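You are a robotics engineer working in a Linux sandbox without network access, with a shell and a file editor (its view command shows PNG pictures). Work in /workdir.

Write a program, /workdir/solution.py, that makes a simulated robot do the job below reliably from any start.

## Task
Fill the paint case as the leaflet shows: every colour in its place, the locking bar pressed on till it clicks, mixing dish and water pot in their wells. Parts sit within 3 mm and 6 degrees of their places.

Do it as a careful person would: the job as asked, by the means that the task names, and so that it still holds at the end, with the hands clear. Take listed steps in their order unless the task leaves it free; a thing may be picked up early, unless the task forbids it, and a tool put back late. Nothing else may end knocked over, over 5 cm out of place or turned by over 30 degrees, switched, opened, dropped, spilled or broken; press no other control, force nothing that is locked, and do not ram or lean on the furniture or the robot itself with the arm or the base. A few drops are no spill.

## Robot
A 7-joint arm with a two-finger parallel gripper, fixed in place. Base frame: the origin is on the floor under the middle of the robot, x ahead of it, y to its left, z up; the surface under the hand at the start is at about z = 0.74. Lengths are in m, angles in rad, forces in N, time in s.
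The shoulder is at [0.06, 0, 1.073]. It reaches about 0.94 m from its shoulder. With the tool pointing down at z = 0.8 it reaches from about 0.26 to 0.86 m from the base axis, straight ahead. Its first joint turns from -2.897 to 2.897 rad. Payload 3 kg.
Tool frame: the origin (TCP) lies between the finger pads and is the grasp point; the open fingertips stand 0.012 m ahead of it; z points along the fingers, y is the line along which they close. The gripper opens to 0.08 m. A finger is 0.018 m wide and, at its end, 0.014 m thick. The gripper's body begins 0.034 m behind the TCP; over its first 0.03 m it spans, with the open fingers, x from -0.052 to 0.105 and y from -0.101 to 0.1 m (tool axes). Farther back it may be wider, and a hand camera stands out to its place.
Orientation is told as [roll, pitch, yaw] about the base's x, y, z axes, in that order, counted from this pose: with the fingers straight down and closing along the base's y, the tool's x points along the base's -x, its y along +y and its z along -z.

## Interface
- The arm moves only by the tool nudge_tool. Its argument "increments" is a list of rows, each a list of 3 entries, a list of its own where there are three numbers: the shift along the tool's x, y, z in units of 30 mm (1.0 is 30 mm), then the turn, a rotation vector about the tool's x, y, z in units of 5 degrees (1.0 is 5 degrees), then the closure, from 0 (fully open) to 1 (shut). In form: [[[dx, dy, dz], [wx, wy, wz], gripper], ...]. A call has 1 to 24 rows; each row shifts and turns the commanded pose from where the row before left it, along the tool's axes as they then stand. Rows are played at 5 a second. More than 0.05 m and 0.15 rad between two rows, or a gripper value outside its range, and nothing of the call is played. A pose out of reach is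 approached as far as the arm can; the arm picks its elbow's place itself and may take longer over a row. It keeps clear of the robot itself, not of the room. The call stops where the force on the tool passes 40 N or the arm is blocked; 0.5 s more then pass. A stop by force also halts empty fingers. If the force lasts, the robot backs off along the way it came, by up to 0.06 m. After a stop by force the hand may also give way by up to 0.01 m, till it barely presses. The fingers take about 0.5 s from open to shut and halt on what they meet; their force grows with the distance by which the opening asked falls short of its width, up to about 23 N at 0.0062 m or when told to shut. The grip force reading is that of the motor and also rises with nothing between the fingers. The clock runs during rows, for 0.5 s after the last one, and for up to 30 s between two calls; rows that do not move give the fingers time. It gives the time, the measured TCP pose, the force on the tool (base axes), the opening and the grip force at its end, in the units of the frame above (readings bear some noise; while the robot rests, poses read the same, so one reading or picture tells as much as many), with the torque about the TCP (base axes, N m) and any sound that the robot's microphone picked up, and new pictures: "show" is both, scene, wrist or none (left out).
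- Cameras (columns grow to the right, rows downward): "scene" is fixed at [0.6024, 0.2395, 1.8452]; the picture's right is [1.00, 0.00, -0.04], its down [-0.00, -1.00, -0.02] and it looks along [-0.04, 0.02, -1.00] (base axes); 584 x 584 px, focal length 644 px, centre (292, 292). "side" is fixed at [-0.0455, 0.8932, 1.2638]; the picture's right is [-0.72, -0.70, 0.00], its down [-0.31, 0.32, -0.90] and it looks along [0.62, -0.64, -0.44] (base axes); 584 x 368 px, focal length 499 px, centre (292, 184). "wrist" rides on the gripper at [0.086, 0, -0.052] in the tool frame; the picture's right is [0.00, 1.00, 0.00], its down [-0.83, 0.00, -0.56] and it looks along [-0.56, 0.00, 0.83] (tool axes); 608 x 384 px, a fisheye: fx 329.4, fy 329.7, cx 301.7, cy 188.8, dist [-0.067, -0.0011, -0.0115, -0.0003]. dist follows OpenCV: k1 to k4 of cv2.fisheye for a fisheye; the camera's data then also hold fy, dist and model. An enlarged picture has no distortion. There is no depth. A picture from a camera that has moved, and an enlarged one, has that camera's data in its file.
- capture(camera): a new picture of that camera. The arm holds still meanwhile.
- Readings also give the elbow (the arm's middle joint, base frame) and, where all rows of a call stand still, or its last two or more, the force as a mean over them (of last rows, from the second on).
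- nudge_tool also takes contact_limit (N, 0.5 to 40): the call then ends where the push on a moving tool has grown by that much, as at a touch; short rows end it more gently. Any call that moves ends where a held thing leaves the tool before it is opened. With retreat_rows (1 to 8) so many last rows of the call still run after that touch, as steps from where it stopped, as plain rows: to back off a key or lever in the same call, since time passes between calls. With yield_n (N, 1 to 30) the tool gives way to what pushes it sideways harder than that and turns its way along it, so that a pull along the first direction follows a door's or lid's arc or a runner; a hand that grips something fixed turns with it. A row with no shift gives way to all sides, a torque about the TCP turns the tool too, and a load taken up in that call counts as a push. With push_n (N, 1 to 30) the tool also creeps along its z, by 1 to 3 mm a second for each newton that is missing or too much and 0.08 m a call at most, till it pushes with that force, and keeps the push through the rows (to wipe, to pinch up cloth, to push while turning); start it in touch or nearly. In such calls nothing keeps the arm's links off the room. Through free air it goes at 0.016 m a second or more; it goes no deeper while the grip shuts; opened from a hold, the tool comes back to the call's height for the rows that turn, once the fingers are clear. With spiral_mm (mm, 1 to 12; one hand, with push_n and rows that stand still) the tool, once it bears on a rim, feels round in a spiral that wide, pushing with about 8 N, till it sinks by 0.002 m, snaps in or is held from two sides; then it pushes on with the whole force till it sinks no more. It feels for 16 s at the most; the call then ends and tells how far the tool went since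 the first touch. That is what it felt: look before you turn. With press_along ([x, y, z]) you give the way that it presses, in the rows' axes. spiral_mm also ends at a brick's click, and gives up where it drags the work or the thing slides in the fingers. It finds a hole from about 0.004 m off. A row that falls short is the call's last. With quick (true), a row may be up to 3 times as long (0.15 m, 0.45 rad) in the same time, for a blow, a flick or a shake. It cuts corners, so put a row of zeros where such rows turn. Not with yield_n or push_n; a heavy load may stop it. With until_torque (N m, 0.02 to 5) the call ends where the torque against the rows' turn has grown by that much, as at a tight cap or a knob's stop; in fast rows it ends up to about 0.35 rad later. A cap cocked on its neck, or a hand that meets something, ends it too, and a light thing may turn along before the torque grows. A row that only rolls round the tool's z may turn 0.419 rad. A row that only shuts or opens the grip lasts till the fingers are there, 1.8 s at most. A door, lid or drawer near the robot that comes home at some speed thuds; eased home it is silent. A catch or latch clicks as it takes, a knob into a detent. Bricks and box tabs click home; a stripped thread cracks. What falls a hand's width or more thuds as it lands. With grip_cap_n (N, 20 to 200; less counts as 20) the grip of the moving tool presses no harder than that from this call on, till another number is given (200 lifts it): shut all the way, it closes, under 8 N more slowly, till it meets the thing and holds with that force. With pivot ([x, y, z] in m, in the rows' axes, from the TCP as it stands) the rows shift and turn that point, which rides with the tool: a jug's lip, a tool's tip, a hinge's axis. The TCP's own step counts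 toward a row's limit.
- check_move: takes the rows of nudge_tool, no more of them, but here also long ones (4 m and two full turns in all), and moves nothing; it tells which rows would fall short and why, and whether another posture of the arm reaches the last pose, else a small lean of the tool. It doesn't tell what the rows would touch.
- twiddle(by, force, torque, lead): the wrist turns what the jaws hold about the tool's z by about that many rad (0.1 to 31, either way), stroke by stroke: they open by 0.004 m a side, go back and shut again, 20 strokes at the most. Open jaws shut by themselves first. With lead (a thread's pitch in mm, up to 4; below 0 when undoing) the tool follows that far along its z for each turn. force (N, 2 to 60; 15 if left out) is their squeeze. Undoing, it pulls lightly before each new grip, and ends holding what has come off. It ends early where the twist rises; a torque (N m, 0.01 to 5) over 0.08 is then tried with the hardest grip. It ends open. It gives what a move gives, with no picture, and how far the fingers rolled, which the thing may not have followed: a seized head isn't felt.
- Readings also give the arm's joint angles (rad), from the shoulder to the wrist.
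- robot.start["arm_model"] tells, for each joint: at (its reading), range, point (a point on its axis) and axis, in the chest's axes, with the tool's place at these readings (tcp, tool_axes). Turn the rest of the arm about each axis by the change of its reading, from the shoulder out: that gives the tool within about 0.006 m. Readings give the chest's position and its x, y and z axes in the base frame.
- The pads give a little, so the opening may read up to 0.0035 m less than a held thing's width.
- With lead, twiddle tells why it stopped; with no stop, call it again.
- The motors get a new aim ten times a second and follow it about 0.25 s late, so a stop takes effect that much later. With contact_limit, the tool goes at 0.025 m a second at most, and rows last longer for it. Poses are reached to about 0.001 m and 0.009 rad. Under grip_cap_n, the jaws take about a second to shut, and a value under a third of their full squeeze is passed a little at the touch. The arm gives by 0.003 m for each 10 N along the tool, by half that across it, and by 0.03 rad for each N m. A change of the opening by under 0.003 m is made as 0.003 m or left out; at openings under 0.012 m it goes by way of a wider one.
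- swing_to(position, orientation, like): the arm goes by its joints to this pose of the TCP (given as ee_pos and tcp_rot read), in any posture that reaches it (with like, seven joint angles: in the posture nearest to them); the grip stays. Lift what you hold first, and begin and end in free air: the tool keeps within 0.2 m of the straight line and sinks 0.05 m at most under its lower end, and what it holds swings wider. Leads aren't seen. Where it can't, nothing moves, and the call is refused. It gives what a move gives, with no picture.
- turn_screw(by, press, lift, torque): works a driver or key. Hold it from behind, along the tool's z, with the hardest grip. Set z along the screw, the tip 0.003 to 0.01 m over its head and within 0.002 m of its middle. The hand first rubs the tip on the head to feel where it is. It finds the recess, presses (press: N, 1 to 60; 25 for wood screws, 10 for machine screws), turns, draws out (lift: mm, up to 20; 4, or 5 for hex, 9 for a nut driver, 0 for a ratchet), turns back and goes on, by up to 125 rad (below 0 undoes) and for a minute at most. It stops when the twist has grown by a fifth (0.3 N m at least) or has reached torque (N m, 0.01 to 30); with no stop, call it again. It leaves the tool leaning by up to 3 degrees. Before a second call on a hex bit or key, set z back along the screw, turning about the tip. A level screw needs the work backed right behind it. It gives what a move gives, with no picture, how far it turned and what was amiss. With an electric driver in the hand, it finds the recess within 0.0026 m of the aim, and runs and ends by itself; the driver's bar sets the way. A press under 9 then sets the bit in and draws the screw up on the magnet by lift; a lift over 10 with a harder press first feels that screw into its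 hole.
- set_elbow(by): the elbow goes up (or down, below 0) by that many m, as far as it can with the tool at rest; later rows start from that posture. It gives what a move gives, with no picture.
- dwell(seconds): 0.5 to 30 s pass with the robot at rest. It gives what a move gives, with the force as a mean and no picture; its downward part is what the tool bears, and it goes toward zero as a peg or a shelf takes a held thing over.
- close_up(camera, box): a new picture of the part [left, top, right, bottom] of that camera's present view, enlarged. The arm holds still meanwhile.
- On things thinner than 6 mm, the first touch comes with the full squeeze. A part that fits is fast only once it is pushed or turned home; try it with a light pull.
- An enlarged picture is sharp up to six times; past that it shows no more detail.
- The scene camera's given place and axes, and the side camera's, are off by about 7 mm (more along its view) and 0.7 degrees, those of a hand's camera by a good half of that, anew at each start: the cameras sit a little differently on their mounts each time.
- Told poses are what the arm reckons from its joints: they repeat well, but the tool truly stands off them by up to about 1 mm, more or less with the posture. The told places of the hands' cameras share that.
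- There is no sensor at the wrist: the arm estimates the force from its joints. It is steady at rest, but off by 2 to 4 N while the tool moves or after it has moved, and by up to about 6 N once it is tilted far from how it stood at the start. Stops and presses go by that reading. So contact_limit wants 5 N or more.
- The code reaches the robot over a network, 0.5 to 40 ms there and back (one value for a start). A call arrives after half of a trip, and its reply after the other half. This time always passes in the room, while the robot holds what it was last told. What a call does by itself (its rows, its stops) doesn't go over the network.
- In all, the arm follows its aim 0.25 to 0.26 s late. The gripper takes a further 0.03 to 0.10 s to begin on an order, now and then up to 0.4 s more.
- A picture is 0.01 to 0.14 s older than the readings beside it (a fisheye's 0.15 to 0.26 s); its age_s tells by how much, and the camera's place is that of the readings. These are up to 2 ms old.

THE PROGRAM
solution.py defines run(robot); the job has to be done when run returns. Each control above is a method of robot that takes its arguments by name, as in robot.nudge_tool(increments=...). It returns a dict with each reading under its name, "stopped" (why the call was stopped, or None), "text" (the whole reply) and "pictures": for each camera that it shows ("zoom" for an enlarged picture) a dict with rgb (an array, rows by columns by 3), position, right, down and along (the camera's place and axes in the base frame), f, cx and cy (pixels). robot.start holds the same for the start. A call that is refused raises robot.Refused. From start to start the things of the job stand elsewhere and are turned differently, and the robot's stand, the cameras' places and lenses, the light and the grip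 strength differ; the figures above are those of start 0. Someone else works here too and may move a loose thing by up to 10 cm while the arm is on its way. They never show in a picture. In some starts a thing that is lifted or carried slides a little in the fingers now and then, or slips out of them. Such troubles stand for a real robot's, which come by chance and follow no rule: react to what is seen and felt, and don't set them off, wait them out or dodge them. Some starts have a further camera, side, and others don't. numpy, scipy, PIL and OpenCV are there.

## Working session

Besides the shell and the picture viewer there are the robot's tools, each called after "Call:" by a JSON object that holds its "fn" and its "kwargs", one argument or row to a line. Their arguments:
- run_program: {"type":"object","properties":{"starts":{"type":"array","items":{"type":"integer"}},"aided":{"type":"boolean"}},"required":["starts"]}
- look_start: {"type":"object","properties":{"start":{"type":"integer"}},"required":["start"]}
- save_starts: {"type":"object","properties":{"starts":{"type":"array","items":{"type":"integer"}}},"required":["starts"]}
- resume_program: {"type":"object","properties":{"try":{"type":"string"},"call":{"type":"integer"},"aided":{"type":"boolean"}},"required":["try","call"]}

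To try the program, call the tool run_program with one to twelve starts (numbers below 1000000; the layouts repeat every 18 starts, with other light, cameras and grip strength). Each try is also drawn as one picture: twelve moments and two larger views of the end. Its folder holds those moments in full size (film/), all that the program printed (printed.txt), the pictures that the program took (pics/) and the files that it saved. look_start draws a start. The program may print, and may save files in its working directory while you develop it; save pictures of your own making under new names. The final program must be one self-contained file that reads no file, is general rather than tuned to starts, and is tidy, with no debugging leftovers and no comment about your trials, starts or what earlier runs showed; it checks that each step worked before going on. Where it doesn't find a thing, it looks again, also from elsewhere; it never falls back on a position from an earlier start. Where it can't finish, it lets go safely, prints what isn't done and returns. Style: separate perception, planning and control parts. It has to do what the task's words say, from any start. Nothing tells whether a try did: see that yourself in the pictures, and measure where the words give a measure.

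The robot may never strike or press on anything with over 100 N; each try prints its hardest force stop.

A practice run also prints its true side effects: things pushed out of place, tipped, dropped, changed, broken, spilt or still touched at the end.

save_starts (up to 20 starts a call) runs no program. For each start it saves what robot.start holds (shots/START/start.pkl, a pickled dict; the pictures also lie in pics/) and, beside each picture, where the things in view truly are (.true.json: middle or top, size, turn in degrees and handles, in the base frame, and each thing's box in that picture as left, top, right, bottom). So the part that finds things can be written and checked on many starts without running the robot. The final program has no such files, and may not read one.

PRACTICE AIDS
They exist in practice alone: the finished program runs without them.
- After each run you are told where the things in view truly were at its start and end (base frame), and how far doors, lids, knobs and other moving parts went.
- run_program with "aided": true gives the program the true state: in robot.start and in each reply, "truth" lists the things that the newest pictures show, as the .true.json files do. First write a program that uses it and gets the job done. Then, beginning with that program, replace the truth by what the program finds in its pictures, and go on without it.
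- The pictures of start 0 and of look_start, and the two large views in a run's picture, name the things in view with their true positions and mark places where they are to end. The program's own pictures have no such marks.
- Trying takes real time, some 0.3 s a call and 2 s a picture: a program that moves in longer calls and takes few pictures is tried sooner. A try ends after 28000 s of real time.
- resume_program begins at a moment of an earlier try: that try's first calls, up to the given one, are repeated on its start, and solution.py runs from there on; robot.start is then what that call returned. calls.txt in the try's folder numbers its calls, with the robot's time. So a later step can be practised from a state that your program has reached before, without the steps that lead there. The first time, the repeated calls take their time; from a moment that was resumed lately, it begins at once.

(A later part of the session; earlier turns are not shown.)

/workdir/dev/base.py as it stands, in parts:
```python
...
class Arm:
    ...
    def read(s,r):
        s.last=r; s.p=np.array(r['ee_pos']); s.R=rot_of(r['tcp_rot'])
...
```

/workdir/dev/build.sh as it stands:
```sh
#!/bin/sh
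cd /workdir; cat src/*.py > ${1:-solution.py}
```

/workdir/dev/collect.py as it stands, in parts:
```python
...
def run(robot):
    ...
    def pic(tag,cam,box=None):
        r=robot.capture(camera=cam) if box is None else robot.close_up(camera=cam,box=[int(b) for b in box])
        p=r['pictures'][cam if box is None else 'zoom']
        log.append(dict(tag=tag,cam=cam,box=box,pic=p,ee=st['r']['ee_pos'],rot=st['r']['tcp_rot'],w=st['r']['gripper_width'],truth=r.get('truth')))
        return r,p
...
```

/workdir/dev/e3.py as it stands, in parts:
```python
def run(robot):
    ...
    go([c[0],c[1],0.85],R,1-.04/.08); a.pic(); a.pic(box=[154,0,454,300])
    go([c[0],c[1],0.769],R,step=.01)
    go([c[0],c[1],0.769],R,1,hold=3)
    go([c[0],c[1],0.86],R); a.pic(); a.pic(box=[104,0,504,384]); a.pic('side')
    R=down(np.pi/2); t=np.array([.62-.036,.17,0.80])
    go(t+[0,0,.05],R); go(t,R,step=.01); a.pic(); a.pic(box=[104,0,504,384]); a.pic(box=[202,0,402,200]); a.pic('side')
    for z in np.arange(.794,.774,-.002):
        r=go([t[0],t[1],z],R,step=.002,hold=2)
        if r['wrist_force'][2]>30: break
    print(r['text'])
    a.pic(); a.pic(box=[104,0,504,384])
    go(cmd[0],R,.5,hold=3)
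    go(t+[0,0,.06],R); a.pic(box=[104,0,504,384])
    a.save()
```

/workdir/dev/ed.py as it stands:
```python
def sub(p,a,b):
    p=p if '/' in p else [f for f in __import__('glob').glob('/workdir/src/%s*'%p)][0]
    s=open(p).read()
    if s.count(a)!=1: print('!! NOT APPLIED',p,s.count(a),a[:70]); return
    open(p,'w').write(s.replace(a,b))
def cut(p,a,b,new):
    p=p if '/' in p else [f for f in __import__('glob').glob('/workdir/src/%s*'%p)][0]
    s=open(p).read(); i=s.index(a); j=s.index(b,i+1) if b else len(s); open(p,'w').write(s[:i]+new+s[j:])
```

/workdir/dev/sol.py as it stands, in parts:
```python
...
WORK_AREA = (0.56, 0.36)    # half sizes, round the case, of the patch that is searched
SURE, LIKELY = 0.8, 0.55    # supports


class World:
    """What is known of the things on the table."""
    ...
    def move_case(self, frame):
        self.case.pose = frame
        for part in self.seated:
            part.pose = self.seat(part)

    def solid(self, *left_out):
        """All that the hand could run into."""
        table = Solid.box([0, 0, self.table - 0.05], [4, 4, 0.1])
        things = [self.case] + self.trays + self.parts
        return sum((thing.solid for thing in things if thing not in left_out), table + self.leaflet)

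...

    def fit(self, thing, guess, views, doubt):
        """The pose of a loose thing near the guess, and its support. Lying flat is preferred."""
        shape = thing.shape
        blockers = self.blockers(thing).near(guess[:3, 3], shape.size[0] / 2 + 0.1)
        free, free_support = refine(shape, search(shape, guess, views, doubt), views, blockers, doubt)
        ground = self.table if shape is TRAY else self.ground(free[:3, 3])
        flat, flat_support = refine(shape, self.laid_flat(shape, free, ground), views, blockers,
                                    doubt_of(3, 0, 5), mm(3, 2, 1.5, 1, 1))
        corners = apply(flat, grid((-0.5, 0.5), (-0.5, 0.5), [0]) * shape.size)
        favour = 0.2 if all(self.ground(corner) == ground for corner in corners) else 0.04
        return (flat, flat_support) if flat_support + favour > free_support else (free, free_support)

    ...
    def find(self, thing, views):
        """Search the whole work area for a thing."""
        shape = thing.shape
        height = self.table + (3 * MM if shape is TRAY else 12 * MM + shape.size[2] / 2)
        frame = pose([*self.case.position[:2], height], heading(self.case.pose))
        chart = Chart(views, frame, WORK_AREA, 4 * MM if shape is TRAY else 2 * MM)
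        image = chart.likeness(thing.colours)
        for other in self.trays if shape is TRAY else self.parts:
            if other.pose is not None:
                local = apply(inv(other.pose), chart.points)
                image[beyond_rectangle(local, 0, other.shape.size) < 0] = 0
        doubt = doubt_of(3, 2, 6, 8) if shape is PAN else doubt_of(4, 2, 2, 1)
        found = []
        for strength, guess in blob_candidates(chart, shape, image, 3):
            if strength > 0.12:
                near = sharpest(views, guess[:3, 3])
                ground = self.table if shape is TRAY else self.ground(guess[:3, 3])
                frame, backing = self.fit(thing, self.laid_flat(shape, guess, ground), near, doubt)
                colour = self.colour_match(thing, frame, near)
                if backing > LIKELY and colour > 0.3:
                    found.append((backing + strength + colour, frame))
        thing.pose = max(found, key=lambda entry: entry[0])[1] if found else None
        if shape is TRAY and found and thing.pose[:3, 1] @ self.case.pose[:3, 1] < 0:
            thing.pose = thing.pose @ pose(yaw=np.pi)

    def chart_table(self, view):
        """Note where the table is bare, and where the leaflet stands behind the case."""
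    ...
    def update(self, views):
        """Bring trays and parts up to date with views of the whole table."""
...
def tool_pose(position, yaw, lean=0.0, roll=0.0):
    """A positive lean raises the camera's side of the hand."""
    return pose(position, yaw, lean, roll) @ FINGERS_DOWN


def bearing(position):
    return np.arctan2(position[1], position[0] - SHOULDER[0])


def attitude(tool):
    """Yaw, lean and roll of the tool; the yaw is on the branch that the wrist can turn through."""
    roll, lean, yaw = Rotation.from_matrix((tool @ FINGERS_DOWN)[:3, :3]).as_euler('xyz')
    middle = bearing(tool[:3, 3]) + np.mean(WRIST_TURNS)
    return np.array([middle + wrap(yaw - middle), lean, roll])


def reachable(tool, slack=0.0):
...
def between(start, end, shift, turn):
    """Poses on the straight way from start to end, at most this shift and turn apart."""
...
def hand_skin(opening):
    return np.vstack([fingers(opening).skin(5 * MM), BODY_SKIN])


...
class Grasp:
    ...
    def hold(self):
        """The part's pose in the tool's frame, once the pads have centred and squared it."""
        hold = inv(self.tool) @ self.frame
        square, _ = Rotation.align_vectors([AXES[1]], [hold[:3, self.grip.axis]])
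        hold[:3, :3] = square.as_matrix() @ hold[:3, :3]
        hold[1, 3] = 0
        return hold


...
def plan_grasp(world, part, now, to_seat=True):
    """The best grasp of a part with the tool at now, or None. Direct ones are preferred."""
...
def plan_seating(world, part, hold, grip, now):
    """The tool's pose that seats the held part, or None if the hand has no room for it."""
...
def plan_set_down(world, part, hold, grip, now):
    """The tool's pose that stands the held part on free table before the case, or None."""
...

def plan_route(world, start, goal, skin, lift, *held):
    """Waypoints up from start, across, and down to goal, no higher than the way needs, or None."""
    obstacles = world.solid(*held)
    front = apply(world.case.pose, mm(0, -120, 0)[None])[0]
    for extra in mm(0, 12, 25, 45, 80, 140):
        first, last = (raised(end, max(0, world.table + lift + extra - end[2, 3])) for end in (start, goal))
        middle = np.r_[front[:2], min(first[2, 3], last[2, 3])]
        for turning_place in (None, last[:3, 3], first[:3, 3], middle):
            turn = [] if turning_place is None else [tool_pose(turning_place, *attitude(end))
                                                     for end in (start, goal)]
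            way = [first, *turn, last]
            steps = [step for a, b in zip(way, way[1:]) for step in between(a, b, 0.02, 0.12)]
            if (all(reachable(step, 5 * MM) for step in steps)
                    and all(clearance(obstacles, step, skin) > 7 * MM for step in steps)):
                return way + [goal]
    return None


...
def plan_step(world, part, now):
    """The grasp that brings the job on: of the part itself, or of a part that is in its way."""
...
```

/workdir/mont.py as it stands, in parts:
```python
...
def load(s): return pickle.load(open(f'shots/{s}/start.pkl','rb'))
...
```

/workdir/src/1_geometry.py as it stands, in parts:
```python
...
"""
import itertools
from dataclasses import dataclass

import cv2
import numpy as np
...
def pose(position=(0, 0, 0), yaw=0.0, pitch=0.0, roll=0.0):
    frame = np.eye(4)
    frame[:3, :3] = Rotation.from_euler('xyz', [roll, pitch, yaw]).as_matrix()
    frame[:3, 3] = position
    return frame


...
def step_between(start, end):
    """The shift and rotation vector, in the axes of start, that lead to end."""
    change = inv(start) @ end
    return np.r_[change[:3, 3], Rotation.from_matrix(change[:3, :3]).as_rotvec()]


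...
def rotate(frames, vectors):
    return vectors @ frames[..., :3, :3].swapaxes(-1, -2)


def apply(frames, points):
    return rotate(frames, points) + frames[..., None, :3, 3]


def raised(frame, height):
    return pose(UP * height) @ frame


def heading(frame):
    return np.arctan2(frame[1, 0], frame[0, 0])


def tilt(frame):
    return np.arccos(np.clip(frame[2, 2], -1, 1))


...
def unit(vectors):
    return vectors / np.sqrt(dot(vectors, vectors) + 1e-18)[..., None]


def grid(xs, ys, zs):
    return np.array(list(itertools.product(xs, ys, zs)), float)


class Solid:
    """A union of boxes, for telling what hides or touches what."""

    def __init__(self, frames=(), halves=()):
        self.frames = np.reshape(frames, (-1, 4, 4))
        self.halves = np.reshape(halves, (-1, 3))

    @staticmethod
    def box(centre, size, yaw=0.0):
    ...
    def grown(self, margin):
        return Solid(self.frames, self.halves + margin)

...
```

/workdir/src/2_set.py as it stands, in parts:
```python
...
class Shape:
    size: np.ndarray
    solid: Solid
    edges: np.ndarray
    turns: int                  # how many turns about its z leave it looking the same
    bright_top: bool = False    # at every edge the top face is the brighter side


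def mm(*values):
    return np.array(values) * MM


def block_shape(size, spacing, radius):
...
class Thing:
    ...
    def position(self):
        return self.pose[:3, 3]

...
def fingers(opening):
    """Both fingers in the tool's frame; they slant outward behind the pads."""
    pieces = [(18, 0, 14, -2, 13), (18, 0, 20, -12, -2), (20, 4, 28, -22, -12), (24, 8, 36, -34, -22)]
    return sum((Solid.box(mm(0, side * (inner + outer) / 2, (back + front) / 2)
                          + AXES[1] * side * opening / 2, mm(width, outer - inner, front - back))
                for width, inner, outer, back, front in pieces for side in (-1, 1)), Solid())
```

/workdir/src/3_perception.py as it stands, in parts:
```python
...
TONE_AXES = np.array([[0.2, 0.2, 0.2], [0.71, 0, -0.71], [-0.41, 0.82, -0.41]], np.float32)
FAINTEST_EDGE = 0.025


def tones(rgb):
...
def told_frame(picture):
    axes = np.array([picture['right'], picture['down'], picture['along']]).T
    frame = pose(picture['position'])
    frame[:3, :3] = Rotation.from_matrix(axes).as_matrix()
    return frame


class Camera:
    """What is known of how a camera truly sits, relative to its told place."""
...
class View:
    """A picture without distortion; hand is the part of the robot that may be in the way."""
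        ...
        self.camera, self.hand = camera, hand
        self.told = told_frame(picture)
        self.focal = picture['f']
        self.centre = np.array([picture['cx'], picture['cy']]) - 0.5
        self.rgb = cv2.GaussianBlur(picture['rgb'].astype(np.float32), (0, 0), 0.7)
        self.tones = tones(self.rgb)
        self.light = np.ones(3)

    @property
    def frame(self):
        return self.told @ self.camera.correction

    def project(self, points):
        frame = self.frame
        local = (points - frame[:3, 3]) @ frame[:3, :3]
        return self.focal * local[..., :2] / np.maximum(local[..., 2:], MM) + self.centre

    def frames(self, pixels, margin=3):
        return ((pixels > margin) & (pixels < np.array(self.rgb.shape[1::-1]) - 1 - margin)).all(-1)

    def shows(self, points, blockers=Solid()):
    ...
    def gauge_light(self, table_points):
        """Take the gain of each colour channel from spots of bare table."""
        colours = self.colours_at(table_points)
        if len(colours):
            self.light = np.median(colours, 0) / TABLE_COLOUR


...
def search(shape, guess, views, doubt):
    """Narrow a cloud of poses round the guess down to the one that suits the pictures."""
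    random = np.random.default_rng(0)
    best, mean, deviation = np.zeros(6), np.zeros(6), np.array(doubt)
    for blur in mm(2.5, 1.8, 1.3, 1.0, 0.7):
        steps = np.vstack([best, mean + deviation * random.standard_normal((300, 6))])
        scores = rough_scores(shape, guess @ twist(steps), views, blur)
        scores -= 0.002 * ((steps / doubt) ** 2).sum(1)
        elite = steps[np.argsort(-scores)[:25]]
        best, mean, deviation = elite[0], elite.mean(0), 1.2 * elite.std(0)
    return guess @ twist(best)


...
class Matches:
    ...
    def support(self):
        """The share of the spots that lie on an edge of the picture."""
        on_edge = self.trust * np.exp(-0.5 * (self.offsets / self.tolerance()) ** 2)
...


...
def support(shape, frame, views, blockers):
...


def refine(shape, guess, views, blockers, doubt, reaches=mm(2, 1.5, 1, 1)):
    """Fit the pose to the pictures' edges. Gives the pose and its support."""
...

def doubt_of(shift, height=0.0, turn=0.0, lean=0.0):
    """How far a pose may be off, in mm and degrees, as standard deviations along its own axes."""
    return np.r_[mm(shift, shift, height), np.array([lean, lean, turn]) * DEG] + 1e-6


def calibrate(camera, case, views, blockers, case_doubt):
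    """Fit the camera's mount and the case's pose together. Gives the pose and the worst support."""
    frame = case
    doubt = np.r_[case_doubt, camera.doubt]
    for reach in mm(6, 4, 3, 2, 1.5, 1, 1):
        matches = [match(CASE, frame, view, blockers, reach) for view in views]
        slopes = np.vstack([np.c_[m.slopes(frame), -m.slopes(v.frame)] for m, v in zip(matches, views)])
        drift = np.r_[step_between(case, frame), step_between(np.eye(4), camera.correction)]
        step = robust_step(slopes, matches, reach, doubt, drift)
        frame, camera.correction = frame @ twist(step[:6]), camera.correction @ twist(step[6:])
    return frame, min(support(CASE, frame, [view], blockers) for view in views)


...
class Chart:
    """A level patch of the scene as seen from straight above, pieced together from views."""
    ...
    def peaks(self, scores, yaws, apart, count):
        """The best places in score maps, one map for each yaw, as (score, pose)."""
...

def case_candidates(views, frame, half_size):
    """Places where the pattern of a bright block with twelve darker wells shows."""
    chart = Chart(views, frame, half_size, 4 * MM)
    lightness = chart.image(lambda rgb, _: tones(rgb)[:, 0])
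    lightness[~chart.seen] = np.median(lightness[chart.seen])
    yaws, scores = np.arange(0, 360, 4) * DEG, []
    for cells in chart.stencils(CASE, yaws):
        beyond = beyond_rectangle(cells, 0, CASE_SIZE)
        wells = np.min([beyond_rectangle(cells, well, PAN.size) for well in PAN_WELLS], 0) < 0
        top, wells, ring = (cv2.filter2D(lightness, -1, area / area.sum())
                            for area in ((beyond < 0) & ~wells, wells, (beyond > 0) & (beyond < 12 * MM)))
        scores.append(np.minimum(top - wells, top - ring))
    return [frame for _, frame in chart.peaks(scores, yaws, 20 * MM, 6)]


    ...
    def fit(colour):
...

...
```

```bash
cd /workdir; cat > src/6_control.py <<'E'


# ======================================================================================
# Control
# ======================================================================================

class Trouble(Exception):
    """A step did not go as planned."""


class Arm:
    """Moves the tool by rows, and keeps track of the pose that the robot has been told."""

    WIDEST = 0.08

    def __init__(self, robot):
        self.robot = robot
        self.reading = robot.start
        self.aim = self.tool
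        self.trim = np.zeros(6)     # shift and turn, in base axes, that make up for the arm's sag
        self.closure = float(np.clip(1 - self.opening / self.WIDEST, 0, 1))
        self.sounds = []

    @property
    def tool(self):
        return tool_pose(self.reading['ee_pos'], *self.reading['tcp_rot'][::-1])

    @property
    def opening(self):
        return self.reading['gripper_width']

    @property
    def upward_force(self):
        return self.reading['wrist_force'][2]

    def holds(self, width):
        return self.closure == 1 and self.opening > width - 5 * MM

    def _play(self, aims, **options):
        """Go through these commanded poses. Gives the reason if the robot stopped on the way."""
        for first in range(0, len(aims), 24):
            rows = []
            for aim in aims[first:first + 24]:
                step = step_between(self.aim, aim)
                rows.append([(step[:3] / 0.03).tolist(), (step[3:] / (5 * DEG)).tolist(), self.closure])
                self.aim = aim
            self.reading = self.robot.nudge_tool(increments=rows, **options)
            if self.reading.get('heard'):
                self.sounds.append(str(self.reading['heard']))
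            if self.reading['stopped'] or 'push_n' in options:
                self.aim = self.tool
                return self.reading['stopped']
        return None

    def _trimmed(self, target):
        aim = pose(target[:3, 3] + self.trim[:3])
        aim[:3, :3] = Rotation.from_rotvec(self.trim[3:]).as_matrix() @ target[:3, :3]
        return aim

    def travel(self, waypoints, stride=0.045):
        """Go through free air and come to rest."""
        self.trim = np.zeros(6)
        aims = [self.aim]
        for waypoint in waypoints:
            if gap(aims[-1], waypoint).max() > 0.2 * MM:
                aims += between(aims[-1], waypoint, stride, 3 * stride)
        stopped = self._play(aims[1:] + aims[-1:] * 2)
        distance, angle = gap(self.tool, waypoints[-1])
        if stopped or distance > 8 * MM or angle > 3 * DEG:
            raise Trouble(f'the arm did not arrive ({stopped or "it fell short"})')

    def move(self, target, **options):
        """A short, slow, straight move. Gives the reason if the robot stopped on the way."""
        aims = between(self.aim, self._trimmed(target), 8 * MM, 0.05)
        return self._play(aims + aims[-1:], **options)

    def settle(self, target):
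        """Move, then correct until the readings agree with the target."""
        for _ in range(4):
            stopped = self.move(target)
            if stopped:
                raise Trouble(f'the arm did not arrive ({stopped})')
            error = rotate(self.tool, step_between(self.tool, target).reshape(2, 3))
            if np.linalg.norm(error[0]) < 0.4 * MM and np.linalg.norm(error[1]) < 0.004:
                return
            self.trim = np.clip(self.trim + 0.8 * error.ravel(), *np.outer((-1, 1), np.repeat([4 * MM, 0.03], 3)))

    def height_over(self, target):
        return self.tool[2, 3] - target[2, 3]

    def open_to(self, opening):
        """Set the fingers; a change too small for the gripper goes by way of a wider opening."""
        change = abs(opening - self.opening)
        for width in [] if change < MM else [opening] if change > 3.5 * MM else [opening + 8 * MM, opening]:
            self.closure = float(np.clip(1 - width / self.WIDEST, 0, 1))
            self._play([self.aim] * 2)

    def shut(self):
        self.closure = 1.0
        self._play([self.aim] * 3)

    def feel_for_hole(self):
        """Bear lightly on a rim and feel round until the held part sinks in."""
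        self._play([self.aim] * 3, push_n=6, spiral_mm=4, press_along=(-self.aim[2, :3]).tolist())


class Eyes:
    """Takes enlarged pictures of chosen points with the scene camera and the wrist camera."""

    def __init__(self, robot, arm):
        self.robot, self.arm = robot, arm
        self.scene = Camera('scene', 8 * MM, 0.8 * DEG)
        self.wrist = Camera('wrist', 4 * MM, 0.5 * DEG)
        self.lenses = robot.start['pictures']
        self.mount = inv(arm.tool) @ told_frame(self.lenses['wrist'])

    def _box(self, camera, frame, points):
        lens = self.lenses[camera.name]
        size = np.array(lens['rgb'].shape[1::-1])
        if points is None:
            return [0, 0, *size.tolist()]
        local = apply(inv(frame @ camera.correction), points)
        angle = np.arctan2(np.hypot(local[:, 0], local[:, 1]), local[:, 2])
        radius = angle if lens.get('model') == 'fisheye' else np.tan(angle)
        pixels = lens['f'] * radius[:, None] * unit(local[:, :2]) + [lens['cx'], lens['cy']]
        half = np.clip(np.ptp(pixels, axis=0).max() / 2, 60, size.min() / 2)
        middle = np.clip((pixels.min(0) + pixels.max(0)) / 2, half, size - half)
        return np.r_[middle - half, middle + half].round().astype(int).tolist()

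    def _picture(self, camera, frame, points):
        box = self._box(camera, frame, points)
        return self.robot.close_up(camera=camera.name, box=box)['pictures']['zoom']

    def from_above(self, points=None):
        return View(self.scene, self._picture(self.scene, told_frame(self.lenses['scene']), points))

    def from_hand(self, points=None):
        tool = self.arm.tool
        picture = self._picture(self.wrist, tool @ self.mount, points)
        return View(self.wrist, picture, fingers(self.arm.opening).grown(1.5 * MM).at(tool))


def surroundings(frame, size, margin):
    """The corners of a level patch round a thing."""
    return apply(frame, grid((-1, 1), (-1, 1), [0]) * (size / 2 + margin))
E
cat > src/7_job.py <<'E'


# ======================================================================================
# The job
# ======================================================================================

PARKING_PLACES = [(0.33, -0.15, 1.05), (0.25, 0.3, 1.05)]
HIGH_LOOK, LOW_LOOK, HOVER = 90 * MM, 40 * MM, 32 * MM
TRIES_PER_PART = 10


class Job:
    def __init__(self, robot):
        self.arm = Arm(robot)
        self.eyes = Eyes(robot, self.arm)
        self.world = World()
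        self.grasp = None   # set while the fingers hold a part
        self.hold = None    # that part's pose in the tool's frame

    # ------------------------------------------------------------------ getting about

    def go(self, goal):
        """Travel to a pose, clear of all that is known; a held part is carried low."""
        if self.grasp:
            part = self.grasp.part
            body = apply(self.hold, part.shape.solid.skin(8 * MM))
            skin = np.vstack([hand_skin(self.arm.opening), body])
            lift = self.arm.tool[2, 3] - apply(self.arm.tool, body)[:, 2].min() + 36 * MM
            route = plan_route(self.world, self.arm.aim, goal, skin, lift, part)
        else:
            route = plan_route(self.world, self.arm.aim, goal, hand_skin(self.arm.opening), 0.1)
        if route is None:
            raise Trouble('there is no free way for the arm')
        self.arm.travel(route, 0.03 if self.grasp else 0.045)

    def park(self, place):
        """Take the arm out of the scene camera's way."""
        now = self.arm.aim
        turn = np.clip(attitude(now)[0] - bearing(now[:3, 3]), -0.5, 2.1)
        goal = tool_pose(place, turn + bearing(place))
        if self.world.table is None:
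            self.arm.travel([raised(now, max(0, 0.9 - now[2, 3])), goal])
        else:
            self.go(goal)

    # ------------------------------------------------------------------ looking

    def set_up(self, place):
        """Find the case, and calibrate both cameras on it."""
        world, eyes = self.world, self.eyes
        self.park(place)
        rough = find_case(eyes.from_above(), pose([0.6, 0, 0.753]), (0.45, 0.75), Solid())
        if rough is None:
            raise Trouble('the case is not in sight')
        above = eyes.from_above(surroundings(rough, CASE_SIZE, 0.02))
        seen, _ = refine(CASE, rough, [above], Solid(), doubt_of(5, 0, 3), mm(4, 3, 2, 1))

        views = []
        for place, yaw, lean in [(mm(0, -10, 160), 90, 0), (mm(60, -20, 100), 0, 0), (mm(-60, -20, 100), 180, 0),
                                 (mm(0, -60, 120), 258, 25), (mm(0, -60, 85), 90, 22)]:
            tool = seen @ tool_pose(place, yaw * DEG, lean * DEG)
            if reachable(tool):
                self.arm.travel([tool])
                views.append(eyes.from_hand(surroundings(seen, CASE_SIZE, 0.02)))
        case = find_case(views[0], pose(seen[:3, 3]), (0.2, 0.2), Solid()) if len(views) > 2 else None
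        if case is None:
            raise Trouble('the wrist camera does not see the case')
        case, backing = calibrate(eyes.wrist, case, views, Solid(), doubt_of(20, 20, 5))
        if backing < LIKELY:
            raise Trouble('the views of the case do not agree')
        eyes.scene.correction = inv(above.told) @ case @ inv(seen) @ above.frame
        calibrate(eyes.scene, case, [above], Solid(), doubt_of(0))
        world.table = case[2, 3] - CASE_SIZE[2]
        world.move_case(case)

    def survey(self, place=PARKING_PLACES[0]):
        """Bring the whole world model up to date with the scene camera."""
        world, eyes = self.world, self.eyes
        self.park(place)
        wide = eyes.from_above()
        if not world.follow_case(wide):
            raise Trouble('the case is not in sight')
        world.chart_table(wide)
        zones = [world.case.pose @ pose(mm(x, -25, 0)) for x in (-290, 0, 290)]
        world.update([wide] + [eyes.from_above(surroundings(zone, mm(300, 380, 0), 0)) for zone in zones])

    def hunt(self, part):
        """Look for a missing part with the arm parked elsewhere, then with the wrist camera."""
        self.survey(PARKING_PLACES[1])
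        for x in (0, -0.25, 0.25):
            tool = self.world.case.pose @ tool_pose([x, -0.2, 0.2], np.pi / 2)
            if part.pose is None and reachable(tool):
                self.go(tool)
                view = self.eyes.from_hand(surroundings(self.world.case.pose @ pose([x, 0, 0]), CASE_SIZE, 0.1))
                view.gauge_light(self.world.bare_table)
                self.world.find(part, [view])
        if part.pose is None:
            raise Trouble('it is not in sight')

    def measure_hold(self, view, rough):
        """Fit the held part's pose in the tool's frame."""
        tool, shape = self.arm.tool, self.grasp.part.shape
        square = self.arm.opening < self.grasp.grip.width + MM
        for scale in (1, 2.5):
            slide, swing = scale * (2.5 if rough else 1), scale * (5 if rough else 2) * 0.034 / shape.size.max()
            spread = np.array([mm(slide, 1, slide), np.array([1 if square else 8, swing + 1, 1]) * DEG])
            doubt = np.sqrt(spread ** 2 @ self.hold[:3, :3] ** 2).ravel()
            guess = search(shape, tool @ self.hold, [view], doubt)
            frame, backing = refine(shape, guess, [view], Solid(), doubt)
            log('hold', step_between(tool @ self.hold, frame), backing, self.arm.opening)
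            if backing > LIKELY + 0.1:
                self.hold = inv(tool) @ frame
                return True
        return False

    def look_at_held(self, margin):
        self.check_hold()
        part = self.grasp.part
        part.pose = self.arm.tool @ self.hold
        return self.eyes.from_hand(surroundings(part.pose, part.shape.size, margin))

    def check_hold(self):
        if not self.arm.holds(self.grasp.grip.width):
            raise Trouble('it is not in the fingers')

    def measure_case(self, view):
        case = self.world.case
        frame, backing = refine(CASE, case.pose, [view], self.world.blockers(case), doubt_of(3, 1, 1.5),
                                mm(4, 3, 2, 1, 1))
        log('case', step_between(case.pose, frame), backing)
        if backing < LIKELY:
            raise Trouble('the case is not where it was')
        self.world.move_case(frame)

    # ------------------------------------------------------------------ handling

    def approach(self, grasp, to_seat):
        """Come down over a part, measuring it twice. Gives the grasp that suits the measurement."""
        world, part, views = self.world, grasp.part, []
        for height, margin in ((HIGH_LOOK, 60 * MM), (LOW_LOOK, 30 * MM)):
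            self.arm.open_to(grasp.opening)
            if views and gap(self.arm.aim, raised(grasp.tool, HIGH_LOOK))[0] < 8 * MM > gap(
                    self.arm.aim, grasp.tool)[1] / 20:
                self.arm.travel([raised(grasp.tool, height)])
            else:
                self.go(raised(grasp.tool, height))
            views.append(self.eyes.from_hand(surroundings(part.pose, part.shape.size, margin)))
            frame, _ = world.fit(part, part.pose, views, part.shape.doubt)
            backing = support(part.shape, frame, views[-1:], world.blockers(part))
            log('look', step_between(part.pose, frame), backing, tilt(frame) / DEG)
            if backing < LIKELY:
                raise Trouble('it is not where it was')
            part.pose = frame
            grasp = plan_grasp(world, part, self.arm.aim, to_seat, grasp)
            if grasp is None:
                raise Trouble('the fingers have no room')
        return grasp

    def take(self, grasp):
        arm = self.arm
        arm.open_to(grasp.opening)
        above = raised(grasp.tool, LOW_LOOK)
        if (gap(arm.aim, above) > (8 * MM, 9 * DEG)).any():
            self.go(above)
        arm.settle(raised(grasp.tool, 0.75 * LOW_LOOK))
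        if arm.move(grasp.tool, contact_limit=8) or arm.height_over(grasp.tool) > 2 * MM:
            raise Trouble('the fingers met something on the way down')
        arm.shut()
        log('took', step_between(grasp.tool, arm.tool), arm.opening, attitude(grasp.tool) / DEG, grasp.direct)
        grasp.tool = arm.tool
        self.grasp, self.hold = grasp, grasp.hold()
        self.check_hold()
        arm.move(raised(grasp.tool, HOVER))
        self.check_hold()

    def release(self):
        """Open the fingers a little and lift them straight off."""
        arm = self.arm
        if self.grasp:
            self.grasp.part.pose = arm.tool @ self.hold
            arm.open_to(max(arm.opening, self.grasp.grip.width) + 2 * RELEASE_GAP)
            self.grasp = None
        arm.travel([raised(arm.aim, LOW_LOOK)], 0.012)

    def set_down(self):
        """Stand the held part on free table, or failing that on what lies below it."""
        grasp, arm = self.grasp, self.arm
        target = plan_set_down(self.world, grasp.part, self.hold, grasp.grip, arm.aim)
        if target is None:
            target = raised(arm.aim, self.world.table - arm.aim[2, 3] + FINGERTIP)
        else:
            self.go(raised(target, HOVER))
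        self.check_hold()
        arm.move(target, contact_limit=6)
        self.release()

    def line_up(self):
        """Bring the held part just over its seat. Gives the tool's pose when seated, or None."""
        world, arm, grasp = self.world, self.arm, self.grasp
        part, low = grasp.part, False
        target = plan_seating(world, part, self.hold, grasp.grip, arm.aim)
        for _ in range(6):
            if target is None:
                break
            if low:
                arm.settle(raised(target, WELL_DEPTH + 3 * MM))
            else:
                self.go(raised(target, HOVER))
            view = self.look_at_held(45 * MM)
            if not self.measure_hold(view, rough=not low):
                break
            part.pose = arm.tool @ self.hold
            self.measure_case(view)
            before, target = target, plan_seating(world, part, self.hold, grasp.grip, arm.aim)
            if target is None:
                break
            shift, turn = gap(before, target)
            if low and shift < 2.5 * MM and turn < 2.5 * DEG:
                arm.settle(raised(target, WELL_DEPTH + 3 * MM))
                return target
            low = not low and shift < 4 * MM and turn < 4 * DEG
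        return None

    def lower_into_seat(self, target):
        """Go past the rim first, feeling for the opening if the part bears on it, then go home."""
        arm = self.arm
        entered = raised(target, WELL_DEPTH / 2)
        stopped = arm.move(entered)
        self.check_hold()
        log('enter', step_between(entered, arm.tool), arm.reading['wrist_force'])
        if stopped or arm.height_over(entered) > 1.7 * MM:
            arm.feel_for_hole()
            log('SPIRAL', step_between(entered, arm.tool), arm.reading['text'][-300:])
            self.check_hold()
            if arm.height_over(entered) > 1.7 * MM:
                return False
            target = raised(arm.tool, -arm.height_over(target))
            arm.trim[:] = 0
        if self.grasp.part.shape is BAR:
            return self.press_till_click(target)
        arm.move(target)
        log('home', step_between(target, arm.tool), arm.reading['wrist_force'])
        return arm.height_over(target) < 2.5 * MM

    def press_till_click(self, target):
        arm = self.arm
        for depth in np.arange(0, 22, 2) * MM:
            stopped = arm.move(raised(target, -depth))
            log('press', depth, step_between(target, arm.tool), arm.reading['wrist_force'], arm.sounds)
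            if stopped or self.bar_clicked() or arm.upward_force > 33:
                break
        arm.move(raised(target, arm.height_over(target)))
        return self.bar_clicked()

    def bar_clicked(self):
        return any('snap' in sound or 'click' in sound for sound in self.arm.sounds)

    def check_seat(self, part):
        """Measure a part that has just been let go against its seat."""
        world = self.world
        view = self.eyes.from_hand(surroundings(part.pose, part.shape.size, 45 * MM))
        self.measure_case(view)
        seat, blockers = world.seat(part), world.blockers(part)
        level, level_support = refine(part.shape, seat, [view], blockers, doubt_of(1, 0.3, 2), mm(1.5, 1, 1))
        doubt = part.shape.doubt
        free, free_support = refine(part.shape, search(part.shape, seat, [view], doubt), [view], blockers, doubt)
        log('seat', step_between(seat, level), level_support, step_between(seat, free), free_support)
        shift, turn = gap(seat, level)
        if level_support < max(LIKELY, free_support - 0.15) or shift > 2 * MM or turn > 4 * DEG:
            part.pose = free
            raise Trouble('it does not sit in its place')
        world.seated.add(part)
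        part.pose = seat

    def seat_held(self):
        part = self.grasp.part
        self.arm.sounds.clear()
        for _ in range(3):
            target = self.line_up()
            if target is None:
                return False
            if self.lower_into_seat(target):
                self.release()
                self.check_seat(part)
                return True
        return False

    def advance(self, part):
        """One pick and place toward seating the part."""
        if part.pose is None:
            self.hunt(part)
        grasp = plan_step(self.world, part, self.arm.aim)
        if grasp is None:
            raise Trouble('the fingers have no room')
        grasp = self.approach(grasp, to_seat=grasp.part is part)
        self.take(grasp)
        measured = self.measure_hold(self.look_at_held(15 * MM), rough=True)
        if not (grasp.direct and measured and self.seat_held()):
            self.set_down()
            print(f'{grasp.part.name}: set down on the table')

    def let_go(self):
        """After a trouble: put down what is held, and lift the hand clear."""
        try:
            if self.grasp and self.arm.holds(self.grasp.grip.width):
                self.set_down()
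                return
        except Trouble:
            if self.arm.holds(self.grasp.grip.width):
                self.arm.move(raised(self.arm.aim, self.world.table - self.arm.aim[2, 3]), contact_limit=6)
        self.release()

    # ------------------------------------------------------------------ the whole

    def left_to_do(self):
        return [part for part in self.world.parts if part not in self.world.seated]

    def cycle(self, count):
        """Survey, then work on the next part. Gives False once the survey shows all parts seated."""
        if self.world.table is None:
            self.set_up(PARKING_PLACES[count % 2])
        self.survey()
        if not self.left_to_do():
            return False
        part = self.left_to_do()[0]
        log('==', part.name, self.arm.reading['clock'], [p.name for p in self.world.parts if p.pose is None])
        self.advance(part)
        if part in self.world.seated:
            print(f'{part.name}: seated')
        return True

    def run(self):
        tries = Counter()
        while max(tries.values(), default=0) < TRIES_PER_PART:
            step = next((part.name for part in self.left_to_do()), 'last check')
            try:
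                if not self.cycle(tries[step]):
                    return
            except Trouble as trouble:
                print(f'{step}: {trouble}')
                with suppress(Trouble):
                    self.let_go()
            tries[step] += 1
        with suppress(Trouble):
            self.park(PARKING_PLACES[0])


def run(robot):
    job = Job(robot)
    job.run()
    left = [part.name for part in job.left_to_do()]
    print('Not done: ' + ', '.join(left) if left else 'The case is filled and the bar has clicked.')
E
cat > src/8_dev.py <<'E'


def log(*items):
    def show(x):
        if isinstance(x, np.ndarray) and x.shape == (6,):
            return '[%.1f %.1f %.1f | %.1f %.1f %.1f]' % (*x[:3] / MM, *x[3:] / DEG)
        if isinstance(x, np.ndarray):
            return str(x.round(1))
        return '%.4g' % x if isinstance(x, (float, np.floating)) else str(x)
    with open('log.txt', 'a') as f:
        print(*map(show, items), file=f)


_print = print


def print(*a, **k):
    if k:
        _print(*a, **k)
    else:
        log('>>', *a)
        if 'seated' not in a[0]:
            _print(*a)


_pic = Eyes._picture
_count = itertools.count()


def _logged(self, camera, frame, points):
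    import pickle
    p = _pic(self, camera, frame, points)
    n = next(_count)
    j = _jobs[0]
    w = j.world
    state = dict(pic={k: v for k, v in p.items() if k != 'rgb'}, jpg=cv2.imencode('.png', p['rgb'][..., ::-1], [cv2.IMWRITE_PNG_COMPRESSION, 1])[1], cam=camera.name, corr=camera.correction, tool=self.arm.tool,
                 opening=self.arm.opening, table=w.table, case=w.case.pose, parts=[q.pose for q in w.parts], trays=[q.pose for q in w.trays],
                 seated=[q in w.seated for q in w.parts], hold=j.hold if j.grasp else None, held=j.grasp.part.name if j.grasp else None,
                 leaflet=(w.leaflet.frames, w.leaflet.halves), truth=self.arm.reading.get('truth'), clock=self.arm.reading['clock'])
    with open('views.pkl', 'ab') as f:
        pickle.dump(state, f)
    if camera.name == 'wrist':
        log('  pic', n)
    return p


Eyes._picture = _logged
_jobs = []
_init = Job.__init__
Job.__init__ = lambda self, robot: (_init(self, robot), _jobs.append(self))[0]
E
python - <<'E'
import sys; sys.path.insert(0,'dev')
from ed import *
sub('1',"import itertools\n","import itertools\nfrom collections import Counter\nfrom contextlib import suppress\n")
sub('2',"""    bright_top: bool = False    # at every edge the top face is the brighter side
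""","""    bright_top: bool = False    # at every edge the top face is the brighter side

    @property
    def doubt(self):
        \"\"\"How far a first guess at its pose may be off; small things may lie aslant.\"\"\"
        return doubt_of(3, 3, 5, 10) if self.size.max() < 40 * MM else doubt_of(4, 2, 2, 1.5)
""")
s=open('src/3_perception.py').read(); a=s.index('def doubt_of('); b=s.index('def calibrate(')
f=s[a:b]; open('src/3_perception.py','w').write(s[:a]+s[b:])
sub('1',"class Solid:",f+"class Solid:")
sub('1',"np.r_[mm(shift, shift, height), np.array([lean, lean, turn]) * DEG]","np.r_[np.array([shift, shift, height]) * MM, np.array([lean, lean, turn]) * DEG]")
cut('3',"def case_candidates(","    chart = Chart(views",'''def find_case(view, frame, half_size, blockers):
    """Look round the frame for a bright block with twelve darker wells. Gives its pose or None."""
''')
sub('3',"chart = Chart(views, frame, half_size, 4 * MM)","chart = Chart([view], frame, half_size, 4 * MM)")
sub('3',"    return [frame for _, frame in chart.peaks(scores, yaws, 20 * MM, 6)]\n","""    fits = [refine(CASE, guess, [view], blockers, doubt_of(10, 3, 5), mm(8, 6, 4, 3, 2))
            for _, guess in chart.peaks(scores, yaws, 20 * MM, 6)]
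    best, backing = max(fits, key=lambda fit: fit[1])
    return best if backing > LIKELY else None
""")
sub('3',"def find_case(view, frame, half_size, blockers):","def find_case(view, frame, half_size):")
sub('3',"refine(CASE, guess, [view], blockers, doubt_of(10, 3, 5)","refine(CASE, guess, [view], Solid(), doubt_of(10, 3, 5)")
sub('7',"(0.45, 0.75), Solid())","(0.45, 0.75))"); sub('7',"(0.2, 0.2), Solid())","(0.2, 0.2))")
sub('3',"FAINTEST_EDGE = 0.025\n","FAINTEST_EDGE = 0.025\nLIKELY = 0.55   # the least support at which a fitted pose is believed\n")
sub('4',"SURE, LIKELY = 0.8, 0.55    # supports\n","")
sub('4',"""
    @property
    def table(self):
        return self.case.position[2] - CASE_SIZE[2]
""","""        self.table = None   # its height
""")
sub('4',"""    def solid(self, *left_out):""",'''    def follow_case(self, view):
        """Fit the case to a survey, searching for it if it has been moved. Gives whether it is seen."""
        guess = pose([*self.case.position[:2], self.table + CASE_SIZE[2]], heading(self.case.pose))
        frame, backing = refine(CASE, guess, [view], self.blockers(self.case), doubt_of(3, 0, 2), mm(5, 3, 2))
        if backing < 0.8:
            frame = find_case(view, guess, (0.35, 0.35))
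        if frame is not None:
            self.move_case(pose([*frame[:2, 3], guess[2, 3]], heading(frame)))
        return frame is not None

    def solid(self, *left_out):''')
sub('4',"        doubt = doubt_of(3, 2, 6, 8) if shape is PAN else doubt_of(4, 2, 2, 1)\n","")
sub('4',"ground), near, doubt)","ground), near)")
sub('4',"def fit(self, thing, guess, views, doubt):","def fit(self, thing, guess, views):")
sub('4',"        shape = thing.shape\n        blockers =","        shape, doubt = thing.shape, thing.shape.doubt\n        blockers =")
sub('7',"world.fit(part, part.pose, views, part.shape.doubt)","world.fit(part, part.pose, views)")
sub('7',"grasp = plan_grasp(world, part, self.arm.aim, to_seat, grasp)","grasp = plan_grasp(world, part, self.arm.aim, to_seat)")
sub('7',"""            if views and gap(self.arm.aim, raised(grasp.tool, HIGH_LOOK))[0] < 8 * MM > gap(
                    self.arm.aim, grasp.tool)[1] / 20:
                self.arm.travel([raised(grasp.tool, height)])
            else:
                self.go(raised(grasp.tool, height))
""","""            self.go(raised(grasp.tool, height))
""")
sub('7',"""        above = raised(grasp.tool, LOW_LOOK)
        if (gap(arm.aim, above) > (8 * MM, 9 * DEG)).any():
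            self.go(above)
""","""        if not in_line(arm.aim, grasp.tool):
            self.go(raised(grasp.tool, LOW_LOOK))
""")
sub('5',"def plan_route(",'''def in_line(first, second):
    """Whether one pose lies almost straight over the other."""
    return np.hypot(*(first - second)[:2, 3]) < 5 * MM and gap(first, second)[1] < 5 * DEG


def plan_route(''')
sub('5',"""    obstacles = world.solid(*held)
""","""    if in_line(start, goal):
        return [goal]
    obstacles = world.solid(*held)
""")
E
dev/build.sh; python -c "import solution"; grep -o '"model[^,]*' start0/pics/000_wrist.json; python -c "
import pickle; d=pickle.load(open('shots/0/start.pkl','rb')); print(d.keys(), d['pictures']['wrist'].keys())"
```

```text
"model": "fisheye"
dict_keys(['stopped', 'text', 'clock', 'ee_pos', 'tcp_rot', 'wrist_force', 'moment', 'gripper_width', 'gripper_force', 'joint angles', 'elbow', 'chest position', 'chest axes', 'pictures', 'arm_model']) dict_keys(['position', 'right', 'down', 'along', 'f', 'cx', 'cy', 'fy', 'dist', 'model', 'age_s', 'rgb'])
```

Call:
{"fn": "run_program", "kwargs": {
  "starts": [7]
}}

```text
start 7: the program ran to its end; ended at 958 s after 878 calls; force stops 0; side effects: none; picture: runs/008_start7/film.png
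truly, at the start (base frame, m): paint case middle [0.611, 0.213, 0.755], turned -90.0 degrees; white paint pan middle [0.577, -0.079, 0.754], turned 7.0 degrees; yellow paint pan middle [0.515, 0.394, 0.754], turned -153.0 degrees; orange paint pan middle [0.531, -0.159, 0.754], turned -10.0 degrees; red paint pan middle [0.58, 0.538, 0.754], turned 80.0 degrees; pink paint pan middle [0.581, 0.483, 0.754], turned 52.0 degrees; purple paint pan middle [0.591, 0.033, 0.754], turned -170.0 degrees; blue paint pan middle [0.48, 0.0, 0.753], turned 12.0 degrees; teal paint pan middle [0.577, -0.16, 0.754], turned -87.0 degrees; green paint pan middle [0.517, 0.511, 0.754], turned -82.0 degrees; brown paint pan middle [0.634, -0.082, 0.754], turned 6.0 degrees; grey paint pan middle [0.665, 0.51, 0.754], turned -96.0 degrees; black paint pan middle [0.595, 0.43, 0.754], turned -88.0 degrees; mixing dish middle [0.695, -0.06, 0.754], turned -87.0 degrees; water pot middle [0.74, 0.46, 0.771], turned -90.0 degrees; locking bar middle [0.63, 0.585, 0.757], turned 0.0 degrees
truly, at the end (base frame, m): paint case middle [0.612, 0.212, 0.755], turned -90.0 degrees; white paint pan middle [0.601, 0.313, 0.754], turned 90.0 degrees; yellow paint pan middle [0.601, 0.272, 0.754], turned -90.0 degrees; orange paint pan middle [0.6, 0.232, 0.754], turned 90.0 degrees; red paint pan middle [0.601, 0.192, 0.754], turned 91.0 degrees; pink paint pan middle [0.601, 0.152, 0.754], turned 91.0 degrees; purple paint pan middle [0.601, 0.112, 0.754], turned -89.0 degrees; blue paint pan middle [0.551, 0.312, 0.754], turned 91.0 degrees; teal paint pan middle [0.551, 0.272, 0.754], turned -90.0 degrees; green paint pan middle [0.551, 0.232, 0.754], turned -90.0 degrees; brown paint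 pan middle [0.551, 0.192, 0.754], turned 90.0 degrees; grey paint pan middle [0.551, 0.152, 0.754], turned -89.0 degrees; black paint pan middle [0.551, 0.112, 0.754], turned -90.0 degrees; mixing dish middle [0.454, 0.212, 0.748], turned -90.0 degrees; water pot middle [0.74, 0.46, 0.771], turned -90.0 degrees; locking bar middle [0.576, 0.212, 0.773], turned -90.0 degrees
blue pan: set down on the table
teal pan: the arm did not arrive (stopped in row 8: the held thing left the tool; the commanded pose is now the measured one)
grey pan: set down on the table
black pan: set down on the table
mixing dish: it does not sit in its place
mixing dish: it does not sit in its place
mixing dish: set down on the table
mixing dish: the arm did not arrive (stopped in row 10: the held thing left the tool; the commanded pose is now the measured one)
mixing dish: it is not in the fingers
mixing dish: set down on the table
mixing dish: it does not sit in its place
mixing dish: it does not sit in its place
mixing dish: it does not sit in its place
mixing dish: set down on the table
Not done: mixing dish, water pot
```

```bash
cd /workdir
ls runs/008_start7; sed -n 1,34p runs/008_start7/log.txt; echo ...; awk '/== locking/{f=1} f' runs/008_start7/log.txt | head -75
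```

```text
calls.txt
film
film.png
log.txt
pics
printed.txt
solution.py
views.pkl
  pic 2
  pic 3
  pic 4
  pic 5
  pic 6
== white pan 31.5 []
  pic 11
look [-1.2 -0.1 2.8 | 0.1 -2.8 0.8] 0.9743 2.837
  pic 12
look [1.0 0.1 -2.8 | -0.1 2.8 0.1] 0.8813 0
took [-0.1 0.0 0.4 | 0.2 -0.1 0.1] 0.0252 [7.6 0.  0. ] True
  pic 13
hold [-1.1 -0.1 0.5 | 0.1 0.9 0.2] 0.9875 0.0252
  pic 14
hold [-0.3 -0.7 0.5 | -0.3 -0.7 0.0] 0.8337 0.0252
case [0.2 0.4 0.1 | -0.0 -0.0 0.1] 0.9384
  pic 15
hold [-0.2 0.4 0.1 | 0.3 -0.1 -0.1] 0.8842 0.0252
case [-0.0 -0.2 0.1 | -0.0 0.0 -0.0] 0.9543
enter [0.5 0.1 0.5 | -0.0 0.1 0.1] [0.2, -1.5, 0.3]
home [0.4 0.2 -0.1 | -0.0 0.1 -0.0] [-0.6, -1.9, 0.5]
  pic 16
case [0.1 0.1 -0.1 | -0.0 -0.0 -0.0] 0.9734
seat [-0.1 0.4 0.1 | -0.0 0.0 0.1] 0.8275 [2.5 0.7 0.8 | 1.8 16.0 -1.3] 0.7945
>> white pan: seated
== yellow pan 67 []
  pic 21
look [-1.0 0.7 0.7 | 0.2 -2.5 1.0] 0.9433 2.478
  pic 22
look [0.3 -0.2 -0.7 | -0.2 2.5 -0.2] 0.9278 8.538e-07
took [-0.4 -0.8 -0.3 | -0.2 -0.3 -0.1] 0.0248 [27.5 -0.   0. ] True
  pic 23
hold [0.7 -0.3 -0.8 | 0.3 -0.3 0.1] 0.9721 0.0248
  pic 24
...
== locking bar 569.7 []
  pic 169
look [0.5 -0.4 0.0 | -0.0 0.0 -0.2] 0.7954 0
  pic 170
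look [-0.8 0.2 0.0 | -0.0 -0.0 0.0] 0.6734 1.207e-06
took [-0.1 -0.3 -0.2 | 0.0 -0.1 -0.0] 0.0115 [180.1  14.    0. ] True
  pic 171
hold [-0.3 -0.3 0.4 | 1.0 0.5 -0.1] 0.8646 0.0115
  pic 172
hold [1.5 -0.6 -0.0 | -0.3 -0.2 -0.0] 0.9082 0.0115
case [-0.2 0.2 0.2 | -0.0 0.0 -0.0] 0.895
  pic 173
hold [-0.1 0.1 0.4 | -0.2 0.0 0.0] 0.9027 0.0115
case [-0.0 -0.1 0.2 | -0.0 0.0 0.0] 0.8925
enter [0.1 -0.3 0.1 | -0.1 0.1 0.1] [0.4, -1.0, -0.6]
press 0 [0.4 -0.5 -1.2 | -0.1 0.2 0.1] [-0.2, -0.7, 2.5] []
press 0.002 [0.3 -0.8 -1.1 | -0.1 0.2 0.1] [-1.1, -0.9, 7.3] []
press 0.004 [-0.0 -1.0 -1.0 | -0.1 0.4 0.0] [-2.7, -1.2, 12.1] []
press 0.006 [-0.2 -0.3 -0.3 | -0.1 0.4 0.0] [-4.2, -2.3, 15.5] ['snap']
  pic 174
case [0.2 0.1 -0.2 | -0.0 0.0 0.0] 0.8951
seat [-0.2 0.2 0.6 | -0.0 0.0 0.0] 0.7407 [-2.8 0.2 0.4 | -0.7 -0.3 0.0] 0.7222
>> locking bar: seated
== mixing dish 612.7 []
  pic 179
look [-1.6 -0.3 0.0 | -0.0 -0.0 0.0] 0.8028 0
  pic 180
look [0.2 -0.1 0.0 | 0.0 0.0 0.0] 0.71 1.207e-06
took [-0.1 -0.3 0.0 | -0.1 0.4 0.0] 0.05 [93.1 -0.  -0. ] True
  pic 181
hold [0.6 -0.7 0.4 | 0.1 -0.1 0.0] 0.8706 0.05
  pic 182
hold [0.2 -0.4 -0.3 | -0.0 -0.1 0.1] 0.8712 0.05
case [0.2 0.7 0.4 | -0.0 0.0 0.1] 0.813
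  pic 183
hold [0.3 0.3 0.0 | -0.2 -0.0 -0.0] 0.8372 0.05
case [-0.0 -0.9 1.1 | 0.0 0.0 -0.1] 0.9789
enter [0.4 0.9 -0.2 | 0.2 -0.1 -0.0] [0.0, -2.2, -1.9]
home [0.4 0.6 -3.6 | -0.1 -0.1 0.0] [-2.3, -2.7, 5.3]
  pic 184
hold [-0.3 0.2 -0.0 | -0.1 -0.2 -0.0] 0.8735 0.05
case [-0.5 0.5 -1.6 | -0.0 0.0 -0.1] 0.9078
  pic 185
hold [-0.4 -0.1 0.0 | 0.2 -0.0 -0.0] 0.8517 0.05
case [0.7 0.2 0.4 | -0.0 0.0 0.1] 0.9476
enter [0.5 -0.2 -0.7 | -0.0 -0.2 -0.0] [-0.4, -2.5, 0.7]
home [0.1 -0.3 -2.6 | -0.0 -0.0 -0.1] [-1.2, -1.2, 4.4]
  pic 186
hold [-0.1 -0.0 0.0 | 0.2 2.0 0.1] 0.8654 0.05
case [-0.1 -0.3 0.6 | -0.0 0.0 -0.0] 0.9624
  pic 187
hold [0.3 0.1 0.0 | 0.1 0.0 0.1] 0.8426 0.05
case [0.2 -0.4 0.4 | 0.0 0.0 0.1] 0.9718
enter [-0.1 -0.4 -0.1 | -0.0 0.1 -0.2] [-0.5, 0.5, -0.1]
home [-0.4 -0.5 -1.6 | -0.1 0.3 -0.2] [0.3, 1.0, 3.5]
  pic 188
case [-0.7 0.5 -0.5 | -0.0 0.0 0.0] 0.9131
seat [0.4 0.2 -0.2 | -0.0 -0.0 0.8] 0.6017 [1.3 -0.3 1.9 | -0.2 -1.9 0.0] 0.858
>> mixing dish: it does not sit in its place
== mixing dish 664.7 []
  pic 193
look [-0.0 0.7 -0.5 | 0.1 -0.0 -0.1] 0.9029 1.925
  pic 194
look [0.0 -0.1 0.3 | -0.3 -0.0 0.0] 0.8431 1.994
took [0.0 0.1 -0.3 | 0.4 0.1 0.4] 0.05 [90.7 -0.   0. ] True
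  pic 195
hold [0.4 -0.3 1.9 | 0.1 1.0 -0.1] 0.6534 0.05
  pic 196
hold [-0.1 -0.3 -1.4 | 0.4 -1.0 0.6] 0.9067 0.05
case [0.6 0.5 0.5 | -0.0 0.0 -0.0] 0.8796
  pic 197
hold [0.2 -0.1 -0.1 | -0.1 0.0 0.0] 0.8408 0.05
case [-0.2 -0.6 0.9 | 0.0 0.0 -0.1] 0.9849
enter [-0.3 -0.2 -0.1 | 0.2 -0.1 0.1] [2.4, -0.5, -0.9]
home [-0.5 -0.4 -1.5 | 0.2 0.1 -0.0] [2.5, 0.7, 1.5]
```

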